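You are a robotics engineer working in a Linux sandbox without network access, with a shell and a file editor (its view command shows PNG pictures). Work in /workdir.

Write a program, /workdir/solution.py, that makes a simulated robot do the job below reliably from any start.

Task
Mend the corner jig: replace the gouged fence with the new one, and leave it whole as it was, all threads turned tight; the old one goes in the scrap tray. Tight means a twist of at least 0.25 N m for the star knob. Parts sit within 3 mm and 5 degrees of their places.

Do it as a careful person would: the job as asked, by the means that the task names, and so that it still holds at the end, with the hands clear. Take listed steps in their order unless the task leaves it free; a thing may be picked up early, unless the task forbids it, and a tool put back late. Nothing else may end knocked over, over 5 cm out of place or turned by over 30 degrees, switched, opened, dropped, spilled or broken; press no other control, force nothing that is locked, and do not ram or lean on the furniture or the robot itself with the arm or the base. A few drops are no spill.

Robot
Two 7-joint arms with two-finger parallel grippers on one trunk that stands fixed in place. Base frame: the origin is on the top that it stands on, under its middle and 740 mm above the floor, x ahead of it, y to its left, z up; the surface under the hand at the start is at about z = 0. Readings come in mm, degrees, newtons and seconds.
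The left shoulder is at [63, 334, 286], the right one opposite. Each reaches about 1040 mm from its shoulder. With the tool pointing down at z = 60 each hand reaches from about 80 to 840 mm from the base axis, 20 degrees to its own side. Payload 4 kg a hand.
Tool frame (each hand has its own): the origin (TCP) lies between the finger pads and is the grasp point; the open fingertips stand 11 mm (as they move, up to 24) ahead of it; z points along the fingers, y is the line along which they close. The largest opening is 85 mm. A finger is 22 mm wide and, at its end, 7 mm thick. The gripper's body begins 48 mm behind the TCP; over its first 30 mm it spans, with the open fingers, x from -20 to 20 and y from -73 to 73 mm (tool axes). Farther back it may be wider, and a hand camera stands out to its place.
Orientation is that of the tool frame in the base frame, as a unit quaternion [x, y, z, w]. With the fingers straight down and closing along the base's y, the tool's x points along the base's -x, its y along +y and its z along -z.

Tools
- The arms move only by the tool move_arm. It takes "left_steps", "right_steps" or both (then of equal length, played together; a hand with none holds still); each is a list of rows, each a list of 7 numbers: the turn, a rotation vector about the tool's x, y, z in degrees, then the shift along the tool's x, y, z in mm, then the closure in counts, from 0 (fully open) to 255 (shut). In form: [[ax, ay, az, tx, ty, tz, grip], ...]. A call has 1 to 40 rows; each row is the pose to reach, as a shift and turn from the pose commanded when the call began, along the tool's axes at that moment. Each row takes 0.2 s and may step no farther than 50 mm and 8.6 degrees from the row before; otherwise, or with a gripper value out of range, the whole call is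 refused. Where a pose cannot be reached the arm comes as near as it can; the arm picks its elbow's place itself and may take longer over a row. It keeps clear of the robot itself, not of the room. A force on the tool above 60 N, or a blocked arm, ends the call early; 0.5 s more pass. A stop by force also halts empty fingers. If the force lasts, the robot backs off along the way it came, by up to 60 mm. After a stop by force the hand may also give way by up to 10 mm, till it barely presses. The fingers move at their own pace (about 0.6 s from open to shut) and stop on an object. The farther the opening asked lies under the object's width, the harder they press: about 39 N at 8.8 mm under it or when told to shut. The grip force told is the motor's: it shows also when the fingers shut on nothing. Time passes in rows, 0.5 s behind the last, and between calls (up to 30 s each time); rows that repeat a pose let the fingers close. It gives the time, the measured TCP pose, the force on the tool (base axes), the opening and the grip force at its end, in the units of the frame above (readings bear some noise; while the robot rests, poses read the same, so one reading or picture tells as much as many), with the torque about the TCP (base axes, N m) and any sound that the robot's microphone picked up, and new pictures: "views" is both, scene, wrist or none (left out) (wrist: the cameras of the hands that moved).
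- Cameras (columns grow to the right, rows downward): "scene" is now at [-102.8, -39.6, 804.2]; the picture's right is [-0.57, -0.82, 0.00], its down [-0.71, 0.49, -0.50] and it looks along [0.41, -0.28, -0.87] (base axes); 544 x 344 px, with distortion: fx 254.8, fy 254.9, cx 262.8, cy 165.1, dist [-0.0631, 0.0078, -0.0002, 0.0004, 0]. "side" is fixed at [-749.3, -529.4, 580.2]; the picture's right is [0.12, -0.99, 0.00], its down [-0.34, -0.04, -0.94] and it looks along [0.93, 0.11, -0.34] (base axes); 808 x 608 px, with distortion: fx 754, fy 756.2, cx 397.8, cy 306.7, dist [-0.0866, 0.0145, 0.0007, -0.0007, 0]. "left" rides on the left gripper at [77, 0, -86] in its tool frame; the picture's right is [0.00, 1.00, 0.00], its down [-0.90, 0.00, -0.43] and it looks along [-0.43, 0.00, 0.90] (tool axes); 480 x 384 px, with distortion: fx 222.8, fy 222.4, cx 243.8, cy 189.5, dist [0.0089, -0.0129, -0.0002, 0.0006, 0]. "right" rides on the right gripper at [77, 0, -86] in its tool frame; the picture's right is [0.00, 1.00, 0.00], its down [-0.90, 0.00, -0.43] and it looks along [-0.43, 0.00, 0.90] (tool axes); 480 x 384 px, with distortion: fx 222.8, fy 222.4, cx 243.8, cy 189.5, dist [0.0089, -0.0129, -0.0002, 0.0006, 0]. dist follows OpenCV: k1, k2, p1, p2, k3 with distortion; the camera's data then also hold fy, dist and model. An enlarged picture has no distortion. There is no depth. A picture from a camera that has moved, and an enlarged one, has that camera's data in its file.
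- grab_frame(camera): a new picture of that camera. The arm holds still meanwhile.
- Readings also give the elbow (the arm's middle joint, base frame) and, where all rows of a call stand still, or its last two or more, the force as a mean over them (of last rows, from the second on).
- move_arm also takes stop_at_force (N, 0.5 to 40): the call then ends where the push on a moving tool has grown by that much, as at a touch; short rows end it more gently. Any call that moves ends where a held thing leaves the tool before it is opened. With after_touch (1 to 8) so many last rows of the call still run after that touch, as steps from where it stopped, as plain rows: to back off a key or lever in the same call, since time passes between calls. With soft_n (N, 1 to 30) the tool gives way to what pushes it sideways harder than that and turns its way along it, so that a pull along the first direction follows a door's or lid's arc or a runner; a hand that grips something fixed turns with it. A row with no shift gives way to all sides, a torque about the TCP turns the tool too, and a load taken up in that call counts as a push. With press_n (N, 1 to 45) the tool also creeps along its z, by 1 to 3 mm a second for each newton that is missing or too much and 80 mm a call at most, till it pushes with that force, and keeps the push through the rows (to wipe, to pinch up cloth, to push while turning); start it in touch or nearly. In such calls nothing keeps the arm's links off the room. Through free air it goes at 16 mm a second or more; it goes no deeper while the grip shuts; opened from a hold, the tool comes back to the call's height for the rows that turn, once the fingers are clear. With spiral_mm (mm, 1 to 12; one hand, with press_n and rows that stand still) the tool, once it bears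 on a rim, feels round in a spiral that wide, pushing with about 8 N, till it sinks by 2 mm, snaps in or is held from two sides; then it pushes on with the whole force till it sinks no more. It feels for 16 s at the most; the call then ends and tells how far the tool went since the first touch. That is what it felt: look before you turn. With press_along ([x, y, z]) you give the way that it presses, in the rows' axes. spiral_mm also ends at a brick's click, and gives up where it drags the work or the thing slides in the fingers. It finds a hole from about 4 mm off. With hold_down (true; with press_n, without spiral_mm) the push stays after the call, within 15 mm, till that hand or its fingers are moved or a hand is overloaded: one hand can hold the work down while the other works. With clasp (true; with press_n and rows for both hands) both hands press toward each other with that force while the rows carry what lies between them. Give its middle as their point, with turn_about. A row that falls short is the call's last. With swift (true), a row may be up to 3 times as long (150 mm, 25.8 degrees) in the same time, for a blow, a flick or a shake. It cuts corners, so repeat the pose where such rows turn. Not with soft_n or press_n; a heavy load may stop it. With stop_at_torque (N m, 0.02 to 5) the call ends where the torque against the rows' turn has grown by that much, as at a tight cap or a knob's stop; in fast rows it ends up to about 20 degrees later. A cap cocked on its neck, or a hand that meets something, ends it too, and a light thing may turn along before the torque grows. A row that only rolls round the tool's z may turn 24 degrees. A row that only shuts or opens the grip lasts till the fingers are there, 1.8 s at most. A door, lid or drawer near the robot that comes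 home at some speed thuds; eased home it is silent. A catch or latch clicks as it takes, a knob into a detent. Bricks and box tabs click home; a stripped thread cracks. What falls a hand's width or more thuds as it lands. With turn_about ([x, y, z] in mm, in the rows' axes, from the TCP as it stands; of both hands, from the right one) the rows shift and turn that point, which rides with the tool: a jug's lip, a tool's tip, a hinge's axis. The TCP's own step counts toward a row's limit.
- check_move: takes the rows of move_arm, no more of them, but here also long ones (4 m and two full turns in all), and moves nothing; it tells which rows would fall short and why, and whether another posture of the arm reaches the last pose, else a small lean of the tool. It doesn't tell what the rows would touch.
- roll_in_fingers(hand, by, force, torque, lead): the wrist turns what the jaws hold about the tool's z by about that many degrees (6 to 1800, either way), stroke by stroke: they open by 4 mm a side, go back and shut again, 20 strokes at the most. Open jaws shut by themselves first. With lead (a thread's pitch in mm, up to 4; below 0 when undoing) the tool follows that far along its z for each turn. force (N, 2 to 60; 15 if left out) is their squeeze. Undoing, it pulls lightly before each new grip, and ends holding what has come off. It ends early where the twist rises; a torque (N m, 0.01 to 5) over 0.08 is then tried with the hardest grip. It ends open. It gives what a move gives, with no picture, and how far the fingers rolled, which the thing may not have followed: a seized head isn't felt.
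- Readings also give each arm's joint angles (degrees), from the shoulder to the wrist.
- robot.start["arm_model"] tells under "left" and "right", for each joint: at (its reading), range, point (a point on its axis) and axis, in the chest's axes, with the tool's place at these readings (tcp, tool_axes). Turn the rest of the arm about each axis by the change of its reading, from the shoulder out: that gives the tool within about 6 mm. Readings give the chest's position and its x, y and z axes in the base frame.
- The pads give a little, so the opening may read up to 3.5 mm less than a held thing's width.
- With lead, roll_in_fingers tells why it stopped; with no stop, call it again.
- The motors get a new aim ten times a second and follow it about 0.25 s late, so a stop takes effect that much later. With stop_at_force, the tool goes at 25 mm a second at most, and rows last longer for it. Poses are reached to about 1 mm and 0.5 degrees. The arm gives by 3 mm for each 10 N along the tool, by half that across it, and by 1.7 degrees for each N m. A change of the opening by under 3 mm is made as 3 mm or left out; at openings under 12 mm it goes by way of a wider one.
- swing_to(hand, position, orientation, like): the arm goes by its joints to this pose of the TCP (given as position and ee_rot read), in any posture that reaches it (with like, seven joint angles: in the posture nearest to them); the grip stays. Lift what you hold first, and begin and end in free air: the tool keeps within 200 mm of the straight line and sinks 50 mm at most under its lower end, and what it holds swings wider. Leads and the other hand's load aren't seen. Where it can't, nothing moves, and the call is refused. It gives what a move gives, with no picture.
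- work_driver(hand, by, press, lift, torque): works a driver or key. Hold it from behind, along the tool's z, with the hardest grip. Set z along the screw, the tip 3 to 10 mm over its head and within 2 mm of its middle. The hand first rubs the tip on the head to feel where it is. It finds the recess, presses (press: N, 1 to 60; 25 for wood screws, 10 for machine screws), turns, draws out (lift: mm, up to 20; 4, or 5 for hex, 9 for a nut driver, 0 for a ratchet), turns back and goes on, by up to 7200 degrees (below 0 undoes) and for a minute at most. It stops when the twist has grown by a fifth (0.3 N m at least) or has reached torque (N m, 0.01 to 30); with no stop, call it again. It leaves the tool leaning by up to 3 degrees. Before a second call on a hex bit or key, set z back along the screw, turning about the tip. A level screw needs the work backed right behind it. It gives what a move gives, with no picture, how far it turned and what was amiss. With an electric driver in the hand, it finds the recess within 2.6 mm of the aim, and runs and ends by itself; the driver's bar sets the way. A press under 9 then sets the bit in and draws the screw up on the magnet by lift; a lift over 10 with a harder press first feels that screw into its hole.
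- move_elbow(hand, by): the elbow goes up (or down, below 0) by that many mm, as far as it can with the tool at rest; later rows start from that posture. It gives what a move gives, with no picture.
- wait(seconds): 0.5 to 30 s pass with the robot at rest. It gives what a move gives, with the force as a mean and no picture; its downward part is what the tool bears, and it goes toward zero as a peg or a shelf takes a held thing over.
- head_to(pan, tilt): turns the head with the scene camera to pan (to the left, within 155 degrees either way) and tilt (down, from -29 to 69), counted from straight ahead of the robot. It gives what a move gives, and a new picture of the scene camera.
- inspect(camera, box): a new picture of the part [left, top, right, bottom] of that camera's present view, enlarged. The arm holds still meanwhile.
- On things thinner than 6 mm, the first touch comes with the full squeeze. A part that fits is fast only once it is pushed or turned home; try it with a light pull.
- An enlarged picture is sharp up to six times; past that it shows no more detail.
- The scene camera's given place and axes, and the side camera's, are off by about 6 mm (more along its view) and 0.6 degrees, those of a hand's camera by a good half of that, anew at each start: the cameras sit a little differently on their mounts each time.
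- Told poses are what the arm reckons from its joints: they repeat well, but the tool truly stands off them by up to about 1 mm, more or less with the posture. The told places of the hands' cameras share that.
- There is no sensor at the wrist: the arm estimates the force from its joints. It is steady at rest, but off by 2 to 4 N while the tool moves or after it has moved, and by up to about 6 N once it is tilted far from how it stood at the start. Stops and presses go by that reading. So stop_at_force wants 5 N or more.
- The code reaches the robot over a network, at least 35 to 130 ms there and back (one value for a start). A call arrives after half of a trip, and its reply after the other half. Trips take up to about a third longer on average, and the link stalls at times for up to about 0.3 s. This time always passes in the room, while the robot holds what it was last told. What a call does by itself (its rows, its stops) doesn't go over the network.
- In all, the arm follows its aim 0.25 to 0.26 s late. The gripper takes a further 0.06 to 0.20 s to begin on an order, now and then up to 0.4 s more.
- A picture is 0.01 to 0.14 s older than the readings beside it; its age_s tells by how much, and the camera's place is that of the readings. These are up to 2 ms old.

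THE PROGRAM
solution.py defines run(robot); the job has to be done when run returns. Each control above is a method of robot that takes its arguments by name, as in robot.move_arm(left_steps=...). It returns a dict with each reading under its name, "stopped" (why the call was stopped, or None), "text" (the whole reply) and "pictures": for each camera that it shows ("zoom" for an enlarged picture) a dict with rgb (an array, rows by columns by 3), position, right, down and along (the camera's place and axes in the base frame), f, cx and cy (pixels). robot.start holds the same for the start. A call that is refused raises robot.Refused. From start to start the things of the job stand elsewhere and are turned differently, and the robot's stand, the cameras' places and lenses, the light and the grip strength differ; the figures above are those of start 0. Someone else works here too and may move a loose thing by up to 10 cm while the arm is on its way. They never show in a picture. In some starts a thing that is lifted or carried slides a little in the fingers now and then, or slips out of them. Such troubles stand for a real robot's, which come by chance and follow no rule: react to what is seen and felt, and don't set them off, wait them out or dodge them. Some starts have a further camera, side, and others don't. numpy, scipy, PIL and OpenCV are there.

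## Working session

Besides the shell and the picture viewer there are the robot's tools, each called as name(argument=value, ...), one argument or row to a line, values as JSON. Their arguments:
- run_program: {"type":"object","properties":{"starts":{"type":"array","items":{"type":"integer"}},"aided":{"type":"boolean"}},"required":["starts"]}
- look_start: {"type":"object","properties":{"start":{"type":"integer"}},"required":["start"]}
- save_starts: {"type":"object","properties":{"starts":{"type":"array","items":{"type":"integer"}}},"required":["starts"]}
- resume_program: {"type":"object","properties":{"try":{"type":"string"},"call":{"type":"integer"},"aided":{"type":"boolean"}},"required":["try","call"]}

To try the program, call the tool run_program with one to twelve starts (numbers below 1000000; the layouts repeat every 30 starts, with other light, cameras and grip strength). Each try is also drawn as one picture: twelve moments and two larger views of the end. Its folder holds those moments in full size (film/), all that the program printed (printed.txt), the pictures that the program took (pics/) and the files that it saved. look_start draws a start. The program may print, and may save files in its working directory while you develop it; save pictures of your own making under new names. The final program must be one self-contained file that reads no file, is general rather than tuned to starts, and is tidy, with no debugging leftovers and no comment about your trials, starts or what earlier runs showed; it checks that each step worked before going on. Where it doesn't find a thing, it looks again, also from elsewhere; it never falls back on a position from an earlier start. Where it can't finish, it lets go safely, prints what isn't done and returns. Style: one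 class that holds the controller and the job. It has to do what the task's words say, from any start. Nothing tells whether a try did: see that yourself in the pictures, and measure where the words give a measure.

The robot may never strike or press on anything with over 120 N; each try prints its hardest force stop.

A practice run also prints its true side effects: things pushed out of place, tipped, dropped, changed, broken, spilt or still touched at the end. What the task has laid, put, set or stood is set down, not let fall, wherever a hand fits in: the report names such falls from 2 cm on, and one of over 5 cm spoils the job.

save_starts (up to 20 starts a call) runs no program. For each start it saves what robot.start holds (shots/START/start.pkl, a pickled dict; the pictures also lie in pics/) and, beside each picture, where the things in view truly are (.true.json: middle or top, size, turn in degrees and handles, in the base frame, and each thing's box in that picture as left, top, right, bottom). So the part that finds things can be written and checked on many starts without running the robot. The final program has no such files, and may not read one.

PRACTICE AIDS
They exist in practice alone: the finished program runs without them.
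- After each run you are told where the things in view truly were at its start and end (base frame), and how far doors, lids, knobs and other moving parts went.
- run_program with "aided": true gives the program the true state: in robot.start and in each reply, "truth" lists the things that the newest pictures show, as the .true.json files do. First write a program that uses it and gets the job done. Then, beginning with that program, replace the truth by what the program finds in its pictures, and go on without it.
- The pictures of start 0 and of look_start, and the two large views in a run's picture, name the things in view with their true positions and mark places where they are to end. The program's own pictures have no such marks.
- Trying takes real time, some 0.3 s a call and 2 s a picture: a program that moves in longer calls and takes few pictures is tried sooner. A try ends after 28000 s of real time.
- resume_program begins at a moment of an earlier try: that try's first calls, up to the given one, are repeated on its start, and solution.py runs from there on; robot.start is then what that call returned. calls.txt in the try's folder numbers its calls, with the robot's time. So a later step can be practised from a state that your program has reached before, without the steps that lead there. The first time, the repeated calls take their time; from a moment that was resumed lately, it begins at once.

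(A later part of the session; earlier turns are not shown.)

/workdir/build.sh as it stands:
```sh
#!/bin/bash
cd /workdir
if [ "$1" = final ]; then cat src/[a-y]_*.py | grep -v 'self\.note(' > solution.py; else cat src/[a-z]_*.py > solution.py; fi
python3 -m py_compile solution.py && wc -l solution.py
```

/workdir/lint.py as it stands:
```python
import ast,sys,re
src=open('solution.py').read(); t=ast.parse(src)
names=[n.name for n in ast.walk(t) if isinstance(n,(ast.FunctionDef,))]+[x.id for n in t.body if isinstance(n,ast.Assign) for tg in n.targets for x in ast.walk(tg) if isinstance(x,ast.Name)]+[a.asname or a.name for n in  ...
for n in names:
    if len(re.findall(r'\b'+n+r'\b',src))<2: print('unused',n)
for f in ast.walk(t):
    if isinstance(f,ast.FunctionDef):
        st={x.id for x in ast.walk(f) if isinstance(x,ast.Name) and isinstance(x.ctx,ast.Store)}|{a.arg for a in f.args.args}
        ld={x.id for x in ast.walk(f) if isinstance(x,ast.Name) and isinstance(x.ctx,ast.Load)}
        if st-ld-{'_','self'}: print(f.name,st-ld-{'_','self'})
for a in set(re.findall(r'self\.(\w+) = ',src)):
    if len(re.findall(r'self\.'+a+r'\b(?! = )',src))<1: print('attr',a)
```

```bash
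cd /workdir; for r in 034_start5 034_start12; do grep "^#" runs/$r/log.txt | tail -3 | cut -c1-220; done; cat ed.py; cat src/e_track.py | sed -n 84,142p
```

```text
#202 t332 move 3x [  0.    0.   -0.    0.    0.  -59.7 255. ]  -> [ 427.1 -594.9  100.1] h-164.0 l0.0 F [0.2, -0.1, -1.0] w 37.3 J [-34  34   3 102  54] 
#203 t335 move 11x [ -15.9   25.9   61.8  -28.1 -147.6    0.1  255. ]  -> [ 371.3 -477.5   99.6] h141.6 l24.7 F [-0.6, -0.2, 0.1] w 37.3 J [-35  21 -21 145  44]  right hand out of reach, approached as far as the arm can=
#204 t337 move 2x [  0.    0.   -0.   10.5  -0.1 -22.7 255. ] {'stop_at_force': 14} -> [ 372.  -477.1  125.2] h141.6 l24.4 F [-0.6, -0.3, 0.3] w 37.3 J [-27  14 -10 143  73] 
#263 t422 move 3x [  0.    0.   -0.    0.1  -0.1 -56.4 255. ]  -> [ 415.3 -534.5   95.5] h130.4 l0.3 F [0.0, 0.4, -0.6] w 0.0 J [-14  31  23 112  -2] stopped in row 3 (right hand): the held thing left the tool; the comma
#264 t425 move 11x [  13.8   25.1  -57.  -119.3  -52.    -4.3  255. ]  -> [ 383.9 -421.9   99.6] h-177.4 l24.6 F [-1.7, 0.7, 0.4] w 0.0 J [-55  23 -36 145  48]  right hand out of reach, approached as far as the arm can=r
#265 t426 move 2x [ -0.    0.   -0.   10.4   0.  -22.7 255. ] {'stop_at_force': 14} -> [ 384.  -421.8  125. ] h-177.6 l24.6 F [-0.6, 0.7, -0.2] w 0.0 J [-58  17 -37 143  47] 
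def sub(f,*pairs):
    s=open('/workdir/src/'+f).read()
    for a,b in zip(pairs[::2],pairs[1::2]):
        assert s.count(a)==1,(f,a,s.count(a))
        s=s.replace(a,b)
    open('/workdir/src/'+f,'w').write(s)
                for turn in part['turns']]
        frame, share = max(fits, key=lambda fit: fit[1])
        self.note('confirm', name, frame, share, views)
        if share > part['sure']:
            self.at[name] = frame
        return share > part['sure']

    def guess(self, name, views, z):
        """The score and pose of the best match for a thing that lies about level at this height."""
        part = PARTS[name]
        evidence = self.tint_map(views, part['tint'], z + part['height'] - 2)
        for other, frame in self.at.items():
            if other != name and PARTS[other].get('tint') == part['tint'] and abs(frame[2, 3] - z) < 60:
                evidence[self.outside(PARTS[other]['boxes'], frame, self.map_xy) < 3] = -1
        turns = [0] if part is KNOB else range(-90, 90, 5) if part is TRAY else range(-180, 180, 5)
        score, frame = self.match_footprint(evidence, part['boxes'], turns)[0]
        self.note('spot', name, raised(frame, z), score, views)
        return score, raised(frame, z)

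    def spot(self, name, views, z):
        score, frame = self.guess(name, views, z)
        if score > 0.4:
            self.at[name] = frame
            self.confirm(name, views)
        return score > 0.4

    def spot_fallen(self, name, views):
        """Search the pictures for a thing that may lie on the bench, on something else or aslant."""
        part = PARTS[name]
        guesses = [self.guess(name, views, z) for z in (0, 4, PLATE_TOP, BAR['seat'], KNOB['seat'], STUD_TOP)]
        guesses = [frame @ pose(yaw=turn) for score, frame in guesses if score > 0.2 for turn in part['turns']]
        level, loose = (max((self.fit_outline(views, part, frame, spread, 16) for frame in guesses),
                            key=lambda fit: fit[1], default=(None, 0)) for spread in (LEVEL, LOOSE))
        frame, share = level if level[1] > loose[1] - 0.12 else loose
        if share > part['sure']:
            self.note('confirm', name, frame, share, views)
            self.at[name] = frame
        return share > part['sure']

    def lose(self, name, how):
        self.lost = name
        raise InterruptedError(f'the {name} {how}')

    def find_again(self, name):
        """Look for a thing that has been moved or has fallen, first near its last place, then all over."""
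        if not self.held:
            self.rise(max(0, 115 - self.tool()[2, 3]))
            self.set_opening(FULL_OPEN)
        for x, y in (self.middle(name)[:2], self.at['plate'][:2, 3], *LOOKOUTS):
            inward = np.degrees(np.arctan2(SHOULDER[1] - y, SHOULDER[0] - x))
            views = []
            for turn in (-50, 50, 0):
                with suppress(InterruptedError):
                    views.append(self.look_at((x, y), 190 if turn else 260, inward + turn, aside=70))
                if len(views) > 1 and self.spot_fallen(name, views):
                    self.lost = None
                    return
        raise RuntimeError(f'the {name} is not to be seen')
```

```bash
cd /workdir && ./build.sh final && diff solution.py old/final_b.py && echo SAME && python3 lint.py; awk 'length>120' solution.py | wc -l; wc -l src/*.py
```

```text
1262 solution.py
SAME
unused __init__
0
  191 src/a_head.py
   31 src/b_class.py
  271 src/c_vision.py
  187 src/d_motion.py
  142 src/e_track.py
  199 src/f_pick.py
  248 src/g_job.py
   68 src/z_dev.py
 1337 total
```

```bash
cd /workdir && cat src/a_head.py src/b_class.py src/c_vision.py
```

```text
"""Replace the gouged fence of the corner jig, using the right arm and its wrist camera.

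Lengths are in mm and angles in degrees; poses are 4x4 matrices in the base frame. The fence
and the clamp bar are described in the plate's axes, with z = 0 at their own underside.
"""
from contextlib import suppress

import cv2
import numpy as np
from numpy.linalg import inv, norm
from scipy import ndimage
from scipy.optimize import least_squares
from scipy.spatial import ConvexHull
from scipy.spatial.transform import Rotation

# The jig, in the axes of its plate.
STUDS = [(45, 58), (-88, -30)]
STUD_TOP = 52
PLATE_TOP = 17
STAR_UNDERSIDE = 17
GRID = np.array([(u, v, PLATE_TOP) for u in range(-40, 86, 25) for v in range(-65, 11, 25)], float)
LOBES = np.radians(np.arange(0, 360, 7.5))

# Shapes: boxes fill a thing's footprint, and outline and holes make the rim of its top face.
# Seeing: tint is its colour, turns are tried for a start, sure is the share of the rim that has to be found.
# Handling: width lies between the pads, grip is the usual place of the TCP, seat its height in the jig.
PLATE = dict(height=PLATE_TOP, boxes=[(-120, -85, 120, 85)])
TRAY = dict(height=35, boxes=[(-122.5, -100, 122.5, 100)], holes=[], tint='yellow', turns=[0], sure=0.5,
            outline=[(-121, -98.5), (121, -98.5), (121, 98.5), (-121, 98.5)])
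TRAY_WALLS = dict(height=35, boxes=[(-123, -100, -113, 100), (113, -100, 123, 100),
                                    (-123, -100, 123, -90), (-123, 90, 123, 100)])
FENCE = dict(height=18, boxes=[(-100, 30, 85, 70), (-100, -65, -60, 70)], holes=STUDS, tint='wood',
             outline=[(-100, 70), (-100, -65), (-60, -65), (-60, 30), (85, 30), (85, 70)],
             turns=[0], sure=0.5, width=40, grip=(-35, 50, 28), seat=17)
BAR = dict(height=10, boxes=[(-100, 46, 62, 70), (-100, -47, -76, 70)], holes=STUDS, tint='red',
           outline=[(-100, 70), (-100, -47), (-76, -47), (-76, 46), (62, 46), (62, 70)],
           turns=[0], sure=0.5, width=24, grip=(-40, 58, 26.5), seat=35)
KNOB = dict(height=28, boxes=[(-19, -18, 19, 18)], holes=[], tint='black',
            outline=(17.8 + 2.2 * np.cos(6 * LOBES))[:, None] * np.c_[np.cos(LOBES), np.sin(LOBES)],
            turns=[0, 15, 30, 45], sure=0.66, width=35, grip=(0, 0, 37), seat=45)
PARTS = {'plate': PLATE, 'tray': TRAY, 'old fence': FENCE, 'new fence': FENCE, 'clamp bar': BAR,
         'far knob': KNOB, 'near knob': KNOB}
BENCH = np.array([[0, 0, 1.0, 0]])  # as a solid
LEAFLET = np.array([(u, v, z) for u in (-210, 210) for v, z in ((-96, 0), (50, 265), (96, 0))], float)

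CARRY_HEIGHT = 44           # of a load's underside
OVER_STUDS = STUD_TOP + 23
SAG = 12                    # allowed for a load that slides down in the fingers
FINGER_ROOM = 15            # opening beyond a thing's width
STROKE = 120                # turn of a knob with one grip
THREAD = 1940               # turn of a knob from the stud's tip down to the bar
TIGHT = 0.55                # N m
KNOB_PARKING = [(230, -135, 0), (175, -135, 0), (100, -60, PLATE_TOP), (100, 5, PLATE_TOP)]
LOOKOUTS = [(250, -150), (550, -600), (200, 50), (250, -550)]  # spread over the bench within reach

# How far a fit may shift and turn a thing, along and about three axes.
LEVEL = np.array([20, 20, 0.01, 0.005, 0.005, 10])
LOOSE = np.array([20, 20, 20, 10, 10, 10])
BETWEEN_PADS = np.array([8, 0.5, 8, 0.3, 8, 0.3])

# The right arm.
SHOULDER = np.array([60.0, -330.0, 286.0])
UPPER_ARM, FOREARM, WRIST_BEHIND = 421, 314, 309.5
FULL_OPEN = 85.3


def pose(x=0.0, y=0.0, z=0.0, yaw=0.0):
    c, s = np.cos(np.radians(yaw)), np.sin(np.radians(yaw))
    return np.array([[c, -s, 0, x], [s, c, 0, y], [0, 0, 1, z], [0, 0, 0, 1]], float)


def motion(shift=(0, 0, 0), turn=(0, 0, 0)):
    frame = pose(*shift)
    frame[:3, :3] = Rotation.from_rotvec(turn, degrees=True).as_matrix()
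    return frame


def camera_pose(picture):
    frame = pose(*picture['position'])
    axes = np.column_stack([picture[key] for key in ('right', 'down', 'along')])
    frame[:3, :3] = Rotation.from_matrix(axes).as_matrix()
    return frame


def hand_pose(x, y, z, heading, lean=0.0):
    """Fingers down, the camera looking toward the heading; the fingers lean that way too."""
    return pose(x, y, z, heading) @ motion(turn=(0, 180 - lean, 0))


def raised(frame, by):
    return pose(z=by) @ frame


def apply(frame, points):
    return np.asarray(points, float) @ frame[:3, :3].T + frame[:3, 3]


def turn_of(frame):
    return Rotation.from_matrix(frame[:3, :3]).as_rotvec(degrees=True)


def yaw_of(frame):
    return np.degrees(np.arctan2(-frame[0, 1], frame[1, 1]))


def levelled(frame, z):
    return pose(frame[0, 3], frame[1, 3], z, yaw_of(frame))


def wrap(angle, period=360):
    return (angle + period / 2) % period - period / 2


def ramp(values, low, high):
    return np.clip((values - low) / (high - low), 0, 1)


def lattice(low, high, spacing=1e9):
    """Points that fill a box; its corners only, unless a spacing is given."""
    axes = [np.linspace(a, b, int(np.ceil(abs(b - a) / spacing)) + 1) for a, b in zip(low, high)]
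    return np.stack(np.meshgrid(*axes), -1).reshape(-1, 3)


def blocks(part, spacing=1e9):
    return [lattice((u0, v0, 0), (u1, v1, part['height']), spacing) for u0, v0, u1, v1 in part['boxes']]


def solid(points):
    """The bounding planes of the points' convex hull."""
    return np.unique(ConvexHull(points).equations.round(5), axis=0)


def hand_blocks(opening, spacing=1e9):
    """Fingers, links, palm, camera and wrist as point sets in the tool frame."""
    tip = np.interp(opening, [22, 35, 55, 70, 85], [24.5, 23.7, 20.5, 16.5, 11])
    half = opening / 2
    finger = [lattice((-11, half, tip - 20), (11, half + 8, tip), spacing / 2),
              lattice((-11, half, tip - 42), (11, half + 14, tip - 20), spacing / 2),
              lattice((-14, half - 2, tip - 62), (14, half + 24, tip - 42), spacing),
              lattice((-20, half * 0.55 + 4, -85), (20, max(half + 32, 62), tip - 60), spacing)]
    return finger + [points * (1, -1, 1) for points in finger] + [
        lattice((-38, -40, -140), (38, 40, -61), spacing * 1.5),
        lattice((55, -20, -125), (100, 20, -75), spacing),
        lattice((-45, -45, -170), (75, 45, -140), spacing * 1.5),
        lattice((-45, -45, -350), (45, 45, -170), spacing * 2.5)]


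def robot_solids():
    """The right arm's pedestal, and the head's mast with its foot."""
    circle = np.c_[np.cos(LOBES), np.sin(LOBES), 0 * LOBES][::4]
    return [solid(np.r_[50 * circle + (60, -330, 0), 50 * circle + (60, -330, 350)]),
            solid(lattice((-110, -35, 0), (75, 35, 100))),
            solid(np.r_[35 * circle + (0, 0, 100), 35 * circle + (-160, 0, 800)])]


def wrist_of(tool):
    """From the shoulder to the wrist."""
    return apply(tool, (0, 0, -WRIST_BEHIND)) - SHOULDER


def stoop_of(tool):
    """How far the upper arm leans forward; leaning back, the shoulder may wind round to its stop."""
    wrist = wrist_of(tool)
    spread = (UPPER_ARM ** 2 + wrist @ wrist - FOREARM ** 2) / (2 * UPPER_ARM * norm(wrist))
    return np.degrees(np.arccos(wrist[2] / norm(wrist)) - np.arccos(min(spread, 1)))


def twist_of(tool):
    """About how far the wrist is rolled from the middle of its range."""
    x, y, _ = wrist_of(tool)
    return wrap(yaw_of(tool) - np.degrees(np.arctan2(y, x)) - 180)


def rim_points(part):
    """Points along the top face's edges and holes, with the level normals that leave the face."""
    corners = np.asarray(part['outline'], float)
    points, normals = [], []
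    for a, b in zip(corners, np.roll(corners, -1, 0)):
        length = norm(b - a)
        way = (b - a) / length
        for s in np.arange(6, length - 5, 2.5) if length > 12 else [length / 2]:
            points.append(a + s * way)
            normals.append((way[1], -way[0]))
    for centre in part['holes']:
        for way in np.c_[np.cos(LOBES), np.sin(LOBES)][::2]:
            points.append(centre + 4.1 * way)
            normals.append(-way)
    count = len(points)
    return np.c_[points, np.full(count, part['height'])], np.c_[normals, np.zeros(count)]


class JigMender:
    """Controller and job. A step raises InterruptedError to be taken up again, RuntimeError to give up."""

    def __init__(self, robot):
        self.robot = robot
        self.state = robot.start
        self.opening = FULL_OPEN
        self.camera_mount = inv(self.tool()) @ camera_pose(robot.start['pictures']['right'])
        self.mount_fix = np.eye(4)
        self.bench_tone = np.zeros(2)
        self.map_xy = np.stack(np.meshgrid(np.arange(-60, 900, 3.0), np.arange(-880, 200, 3.0)), -1)
        self.bench = None
        self.leaflet = None
        self.at = {}            # the poses of things, by name
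        self.held = None        # the name of what the fingers hold
        self.grasp = None       # its pose in the tool frame as it was taken
        self.in_hand = None     # the same as last seen
        self.laid = None        # the name of what was last set down, until the next thing is taken
        self.blocked = False    # whether the fingers met something on their last way down
        self.lost = None        # the name of a thing that has to be looked for
        self.wound = {'far knob': THREAD, 'near knob': THREAD}
        self.chance = np.random.default_rng(0)

    def tool(self, hand='right'):
        frame = pose(*self.state[hand + '_position'])
        frame[:3, :3] = Rotation.from_quat(self.state[hand + '_ee_rot']).as_matrix()
        return frame

    def width(self):
        return self.state['right_gripper_width']

    # ---------------------------------------------------------------- pictures

    def capture(self):
        """A wrist picture with its camera, its colour ratios and the pixels that the hand leaves clear."""
        picture = self.robot.grab_frame(camera='right')['pictures']['right']
        told = camera_pose(picture)
        rgb = np.asarray(picture['rgb'], np.float32)
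        soft = cv2.GaussianBlur(rgb, (0, 0), 0.8)
        logs = np.log(soft + 4) - np.log(1 - (soft / 260) ** 6) / 6  # the second term undoes the highlights' roll-off
        view = dict(told=told, eye=told @ self.mount_fix, rgb=rgb, light=logs[..., 1],
                    chroma=logs[..., :2] - logs[..., 1:], dist=picture['dist'],
                    focal=np.array([picture['f'], picture['fy']]),
                    centre=np.array([picture['cx'], picture['cy']]) - 0.5, clear=1)
        return self.covered(view, self.tool(), hand_blocks(self.width(), 10)[:9])

    def covered(self, view, frame, shapes):
        """The view without the pixels behind these point sets, which are given in this frame."""
        clear = np.ones(view['light'].shape, np.uint8)
        for points in shapes:
            pixels = self.project(view, apply(frame, points))
            pixels = pixels[pixels[:, 0] > -1e4]
            if len(pixels) > 2:
                cv2.fillConvexPoly(clear, cv2.convexHull(pixels.astype(np.int32)), 0)
        return dict(view, clear=view['clear'] * cv2.erode(clear, np.ones((7, 7)), borderValue=0).astype(np.float32))

    def tool_in(self, view):
        """The tool's pose as the picture has it."""
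        return view['eye'] @ inv(self.camera_mount @ self.mount_fix)

    @staticmethod
    def project(view, points, eye=None):
        """Pixels of base-frame points; far outside the picture for points outside the lens's field."""
        local = apply(inv(view['eye'] if eye is None else eye), points)
        depth = np.maximum(local[..., 2], 1e-3)
        x, y = local[..., 0] / depth, local[..., 1] / depth
        k1, k2, p1, p2, _ = view['dist']
        r2 = x * x + y * y
        gain = 1 + r2 * (k1 + k2 * r2)
        bent = np.stack([x * gain + 2 * p1 * x * y + p2 * (r2 + 2 * x * x),
                         y * gain + 2 * p2 * x * y + p1 * (r2 + 2 * y * y)], -1)
        return np.where((r2 < 3.5)[..., None], bent * view['focal'] + view['centre'], -2e4)

    @staticmethod
    def sample(image, pixels):
        pixels = pixels.astype(np.float32)
        return cv2.remap(image.astype(np.float32), pixels[..., 0], pixels[..., 1], cv2.INTER_LINEAR)

    def tint(self, view, name):
        """How well each pixel has the named colour, from 0 to 1, judged against the bench."""
        red, yellow = np.moveaxis(view['chroma'] - self.bench_tone, -1, 0)
        light = view['light'] - np.percentile(view['light'][view['clear'] > 0], 65)
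        if name == 'red':
            return ramp(red, 0.55, 0.95)
        if name == 'yellow':
            return ramp(yellow, 0.55, 0.8) * ramp(red, 0.8, 0.6)
        if name == 'wood':
            return ramp(yellow, 0.09, 0.18) * ramp(yellow, 0.6, 0.44) * ramp(red, 0.75, 0.55) * ramp(light, -1.3, -0.9)
        if name == 'black':
            return ramp(light, -0.35, -0.75) * ramp(red, 0.5, 0.3)
        if name == 'paper':
            return ramp(red, 0.015, 0.04) * ramp(yellow, -0.05, -0.01) * ramp(yellow, 0.9, 0.7)
        return ramp(abs(red), 0.05, 0.025) * ramp(abs(yellow), 0.14, 0.08) * ramp(light, -1.0, -0.7)

    def learn_bench_tone(self, views):
        """The bench is the commonest colour; taking it as the reference removes the camera's cast."""
        tones = np.concatenate([cv2.blur(view['chroma'], (7, 7))[view['clear'] > 0] for view in views])
        counts, reds, yellows = np.histogram2d(*tones.T, bins=100, range=[(-0.5, 0.5)] * 2)
        i, j = np.unravel_index(ndimage.gaussian_filter(counts, 1.5).argmax(), counts.shape)
        self.bench_tone = np.array([reds[i], yellows[j]]) + 0.005

    def tint_map(self, views, name, z):
        """The colour on a level plane, seen from above: 1 there, -1 not there, 0 not seen."""
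        points = np.dstack([self.map_xy, np.full(self.map_xy.shape[:2], z)])
        total, weight = 0, 0
        for view in views:
            pixels = self.project(view, points)
            seen = self.sample(view['clear'], pixels)
            if self.leaflet is not None:
                seen *= ~self.behind_leaflet(view['eye'][:3, 3], points)
            total += seen * (2 * self.sample(self.tint(view, name), pixels) - 1)
            weight += seen
        return (total / np.maximum(weight, 1)).astype(np.float32)

    def behind_leaflet(self, eye, points):
        enter, leave = np.zeros(points.shape[:-1]), np.ones(points.shape[:-1])
        for plane in solid(apply(self.leaflet, LEAFLET)):
            rate = (points - eye) @ plane[:3] + 1e-9
            crossing = (5 - plane[3] - eye @ plane[:3]) / rate
            enter = np.where(rate < 0, np.maximum(enter, crossing), enter)
            leave = np.where(rate > 0, np.minimum(leave, crossing), leave)
        return enter < leave

    # ---------------------------------------------------------------- finding things

    @staticmethod
    def outside(boxes, frame, xy):
        """How far points on the bench lie outside a footprint; below zero inside it."""
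        u, v = np.moveaxis((xy - frame[:2, 3]) @ frame[:2, :2], -1, 0)
        return np.min([np.max([u0 - u, u - u1, v0 - v, v - v1], 0) for u0, v0, u1, v1 in boxes], 0)

    def stencil(self, boxes, yaw):
        half = int(np.hypot(*np.abs(boxes).reshape(-1, 2).max(0)) / 3) + 8
        offsets = np.arange(-half, half + 1) * 3.0
        return self.outside(boxes, pose(yaw=yaw), np.stack(np.meshgrid(offsets, offsets), -1))

    def match_footprint(self, evidence, boxes, yaws, ignore=()):
        """For each turn, the score (1 at best) and place of a footprint on a tint map; the best first."""
        matches = []
        for yaw in yaws:
            inside = self.stencil(boxes, yaw) < -1
            ring = abs(self.stencil([*boxes, *ignore], yaw) - 8) < 6
            if ignore:
                ring &= self.stencil(boxes, yaw) < 14
            kernel = (0.6 * inside / inside.sum() - 0.4 * ring / ring.sum()).astype(np.float32)
            _, score, _, (i, j) = cv2.minMaxLoc(cv2.filter2D(evidence, -1, kernel, borderType=cv2.BORDER_CONSTANT))
            matches.append((score, pose(*self.map_xy[j, i], 0, yaw)))
        return sorted(matches, key=lambda match: -match[0])

    def find_leaflet(self, views):
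        """The standing leaflet, by the outline of its sloping face, or None."""
        matches = self.match_footprint(self.tint_map(views, 'paper', 0), [(-210, -96, 210, -56)],
                                       range(-180, 180, 4), ignore=[(-210, -56, 210, -30)])
        slope = LEAFLET[1] - LEAFLET[0]
        up = slope / norm(slope)
        bottom = np.linspace((-200, -96, 0), (200, -96, 0), 40)
        side = np.linspace(10, norm(slope) - 10, 20)[:, None] * up
        border = np.r_[bottom, LEAFLET[0] + side, LEAFLET[3] + side]
        inward = np.repeat([up, (1, 0, 0), (-1, 0, 0)], [40, 20, 20], 0)
        pairs = np.stack([border + 7 * inward, border - 7 * inward])
        papers = [cv2.GaussianBlur(self.tint(view, 'paper'), (0, 0), 2) for view in views]

        def contrast(frame):
            total = 0
            for view, paper in zip(views, papers):
                pixels = self.project(view, apply(frame, pairs))
                paper_in, paper_out = self.sample(paper, pixels)
                total += (paper_in - paper_out) @ self.sample(view['clear'], pixels).min(0)
            return total

        best = max((guess @ pose(u) for _, guess in matches[:12] for u in range(-120, 121, 6)), key=contrast)
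        for size in np.geomspace(16, 2, 20):
            tries = self.chance.normal(size=(25, 3)) * (size, size / 2, size / 6)
            best = max([best] + [best @ pose(u, v, 0, yaw) for u, v, yaw in tries], key=contrast)
        return best if contrast(best) > 40 else None

    def edge_marks(self, view, part, frame, reach):
        """Where the picture shows the part's rim: model points, found pixels and directions across."""
        points, normals = rim_points(part)
        if part is KNOB:  # its sides look like its top, so its outline is taken: the upper or the lower rim
            sight = apply(inv(frame), view['eye'][:3, 3]) - points
            points[((sight * normals).sum(1) > 0) == (sight[:, 2] > 0), 2] = STAR_UNDERSIDE
        world, outward = apply(frame, points), normals @ frame[:3, :3].T
        pixels = self.project(view, world)
        along = self.project(view, world + np.cross(frame[:3, 2], outward)) - pixels
        across = along[:, ::-1] * (1, -1) / (norm(along, axis=1, keepdims=True) + 1e-9)
        scale = ((self.project(view, world + outward) - pixels) * across).sum(1)
        across *= np.sign(scale)[:, None]
        wall = ((self.project(view, world - part['height'] * frame[:3, 2]) - pixels) * across).sum(1)
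        limit = np.clip(reach * abs(scale), 2, 30)
        steps = np.arange(-limit.max() - 4, limit.max() + 4.1, 0.5)
        lines = pixels[:, None] + steps[:, None] * across[:, None]
        slope = norm(ndimage.gaussian_filter1d(self.sample(view['rgb'], lines), 2, axis=1, order=1), axis=2)
        colour = self.sample(self.tint(view, part['tint']), lines)
        drop = np.roll(colour, 5, 1) - np.roll(colour, -5, 1)
        if part is KNOB:  # it is glossy, and may look lighter than what lies behind it
            drop, wall = np.maximum(drop, 0.31), 0 * wall
        peak = (slope >= np.roll(slope, 1, 1)) & (slope >= np.roll(slope, -1, 1))
        usable = peak & (drop > 0.3) & (abs(steps) <= limit[:, None]) & (self.sample(view['clear'], lines) > 0.99)
        score = np.where(usable, slope * drop, 0)
        best = score.argmax(1).clip(1, len(steps) - 2)
        row = np.arange(len(points))
        before, middle, after = (slope[row, best + k] for k in (-1, 0, 1))
        offset = steps[best] + 0.25 * (before - after) / np.minimum(before - 2 * middle + after, -1e-6)
        shown = (wall < 0.5) & (self.sample(view['clear'], pixels[None])[0] > 0.99)
        found = shown & (score[row, best] > 0.5)
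        return points[found], (pixels + offset[:, None] * across)[found], across[found], shown.sum()

    def fit_outline(self, views, part, guess, spread, reach=10, axes=np.eye(3)):
        """Refine a part's pose on edges within reach, by six spreads (shifts, turns) in these of its axes.

        Gives the pose and the share of the rim in view that lies on an edge of the picture.
        """
        pivot = pose(*rim_points(part)[0].mean(0))
        pivot[:3, :3] = axes
        change = np.zeros(6)

        def moved(change):
            return guess @ pivot @ motion(change[:3], change[3:]) @ inv(pivot)

        def misses(change):
            frame = moved(change)
            return np.concatenate([((self.project(view, apply(frame, points)) - pixels) * across).sum(1)
                                   for view, (points, pixels, across, _) in zip(views, marks)])

        for reach in np.geomspace(reach, 1.5, int(reach / 4) + 2):
            marks = [self.edge_marks(view, part, moved(change), reach) for view in views]
            weights = np.ones(sum(len(mark[0]) for mark in marks))
            for _ in range(4):
                change = least_squares(lambda c: np.r_[weights * misses(c), c / spread], change, method='lm').x
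                weights = 1 / np.hypot(1, misses(change) / (0.3 * reach))
        shown = sum(mark[3] for mark in marks)
        return moved(change), (abs(misses(change)) < 1.2).sum() / max(shown, 20)

    def grid_marks(self, view, guess):
        """The plate's holes in a picture, as plate points and pixels; the guess settles which is which."""
        offsets = np.arange(-210, 210, 0.7)
        uv = np.stack(np.meshgrid(offsets, offsets), -1)
        pixels = self.project(view, apply(guess, np.dstack([uv, np.full(uv.shape[:2], PLATE_TOP)])))
        grey = cv2.GaussianBlur(self.sample(view['rgb'][..., 1], pixels), (0, 0), 1)
        clear = self.sample(view['clear'], pixels)
        dip = 1 - cv2.GaussianBlur(grey, (0, 0), 1.5) / (cv2.GaussianBlur(grey, (0, 0), 6) + 1)
        x, y = np.meshgrid(np.arange(-9, 10), np.arange(-9, 10))
        radius = np.hypot(x, y)
        ring, disc = abs(radius - 8.3) < 0.7, radius < 7.5
        dots = []
        for j, i in np.argwhere((dip > 0.12) & (dip == cv2.dilate(dip, np.ones((11, 11))))):
            window = np.s_[j - 9:j + 10, i - 9:i + 10]
            patch = grey[window]
            if patch.shape != radius.shape or clear[window].min() < 0.99:
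                continue
            ground = np.median(patch[ring])
            if patch[ring].min() > 0.72 * ground > patch[9, 9] * 1.1:
                ink = disc * np.maximum(0.8 * ground + 0.2 * patch[9, 9] - patch, 0)
                dots.append(uv[j, i] + 0.7 * np.array([(ink * x).sum(), (ink * y).sum()]) / ink.sum())
        dots = np.reshape(dots, (-1, 2))
        links = (dots[:, None] - dots).reshape(-1, 2) @ (1, 1j)
        links = links[abs(abs(links) - 25) < 2.5]
        if len(links) < 8:
            return GRID[:0], dots[:0]
        square = dots @ pose(yaw=np.degrees(np.angle((links ** 4).sum())) / 4)[:2, :2]
        phase = np.angle(np.exp(2j * np.pi / 25 * (square - GRID[0, :2])).sum(0)) * 25 / (2 * np.pi)
        shifts = phase + 25 * lattice((-5, -5, 0), (5, 5, 0), 1)[:, :2]
        matches = norm(square[:, None] - shifts[:, None, None] - GRID[:, :2], axis=3) < 4
        distance = norm(shifts, axis=1)
        dot, hole = np.nonzero(matches[np.argmax(matches.sum((1, 2)) + 2.5 * (distance < 8) - distance / 500)])
        return GRID[hole], self.project(view, apply(guess, np.c_[dots[dot], np.full(len(dot), PLATE_TOP)]))

    def fit_grid(self, views, guess, calibrate=False):
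        """The plate's pose by its holes, or None. Each view may carry a small pose error of the arm,
        which is taken out of it; with calibrate, the camera's seat on the hand is found as well."""
        sightings = [(view, *self.grid_marks(view, guess)) for view in views]
        sightings = [sighting for sighting in sightings if len(sighting[1]) >= 8]
        if len(sightings) < (3 if calibrate else 1):
            return None
        seat_spread = np.repeat([3.5, 0.35], 3) if calibrate else np.full(6, 1e-4)
        spread = np.r_[[100, 100, 30], seat_spread, np.tile(np.repeat([0.4, 0.06], 3), len(sightings))]

        def unpack(scaled):
            change = scaled * spread
            fix = self.mount_fix @ motion(change[3:6], change[6:9])
            eyes = [view['told'] @ fix @ motion(error[:3], error[3:])
                    for (view, _, _), error in zip(sightings, change[9:].reshape(-1, 6))]
            return guess @ pose(change[0], change[1], 0, change[2]), fix, eyes

        def misses(scaled):
            plate, _, eyes = unpack(scaled)
            return np.concatenate([(self.project(view, apply(plate, holes), eye) - pixels).ravel()
                                   for (view, holes, pixels), eye in zip(sightings, eyes)])

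        scaled = np.zeros(len(spread))
        weights = 1.0
        for _ in range(3):
            scaled = least_squares(lambda s: np.r_[weights * misses(s) / 0.2, s], scaled, method='lm').x
            weights = 1 / np.hypot(1, misses(scaled) / 0.4)
        if np.median(abs(misses(scaled))) > 0.5:
            return None
        plate, self.mount_fix, eyes = unpack(scaled)
        for (view, _, _), eye in zip(sightings, eyes):
            view['eye'] = eye
        return plate
```

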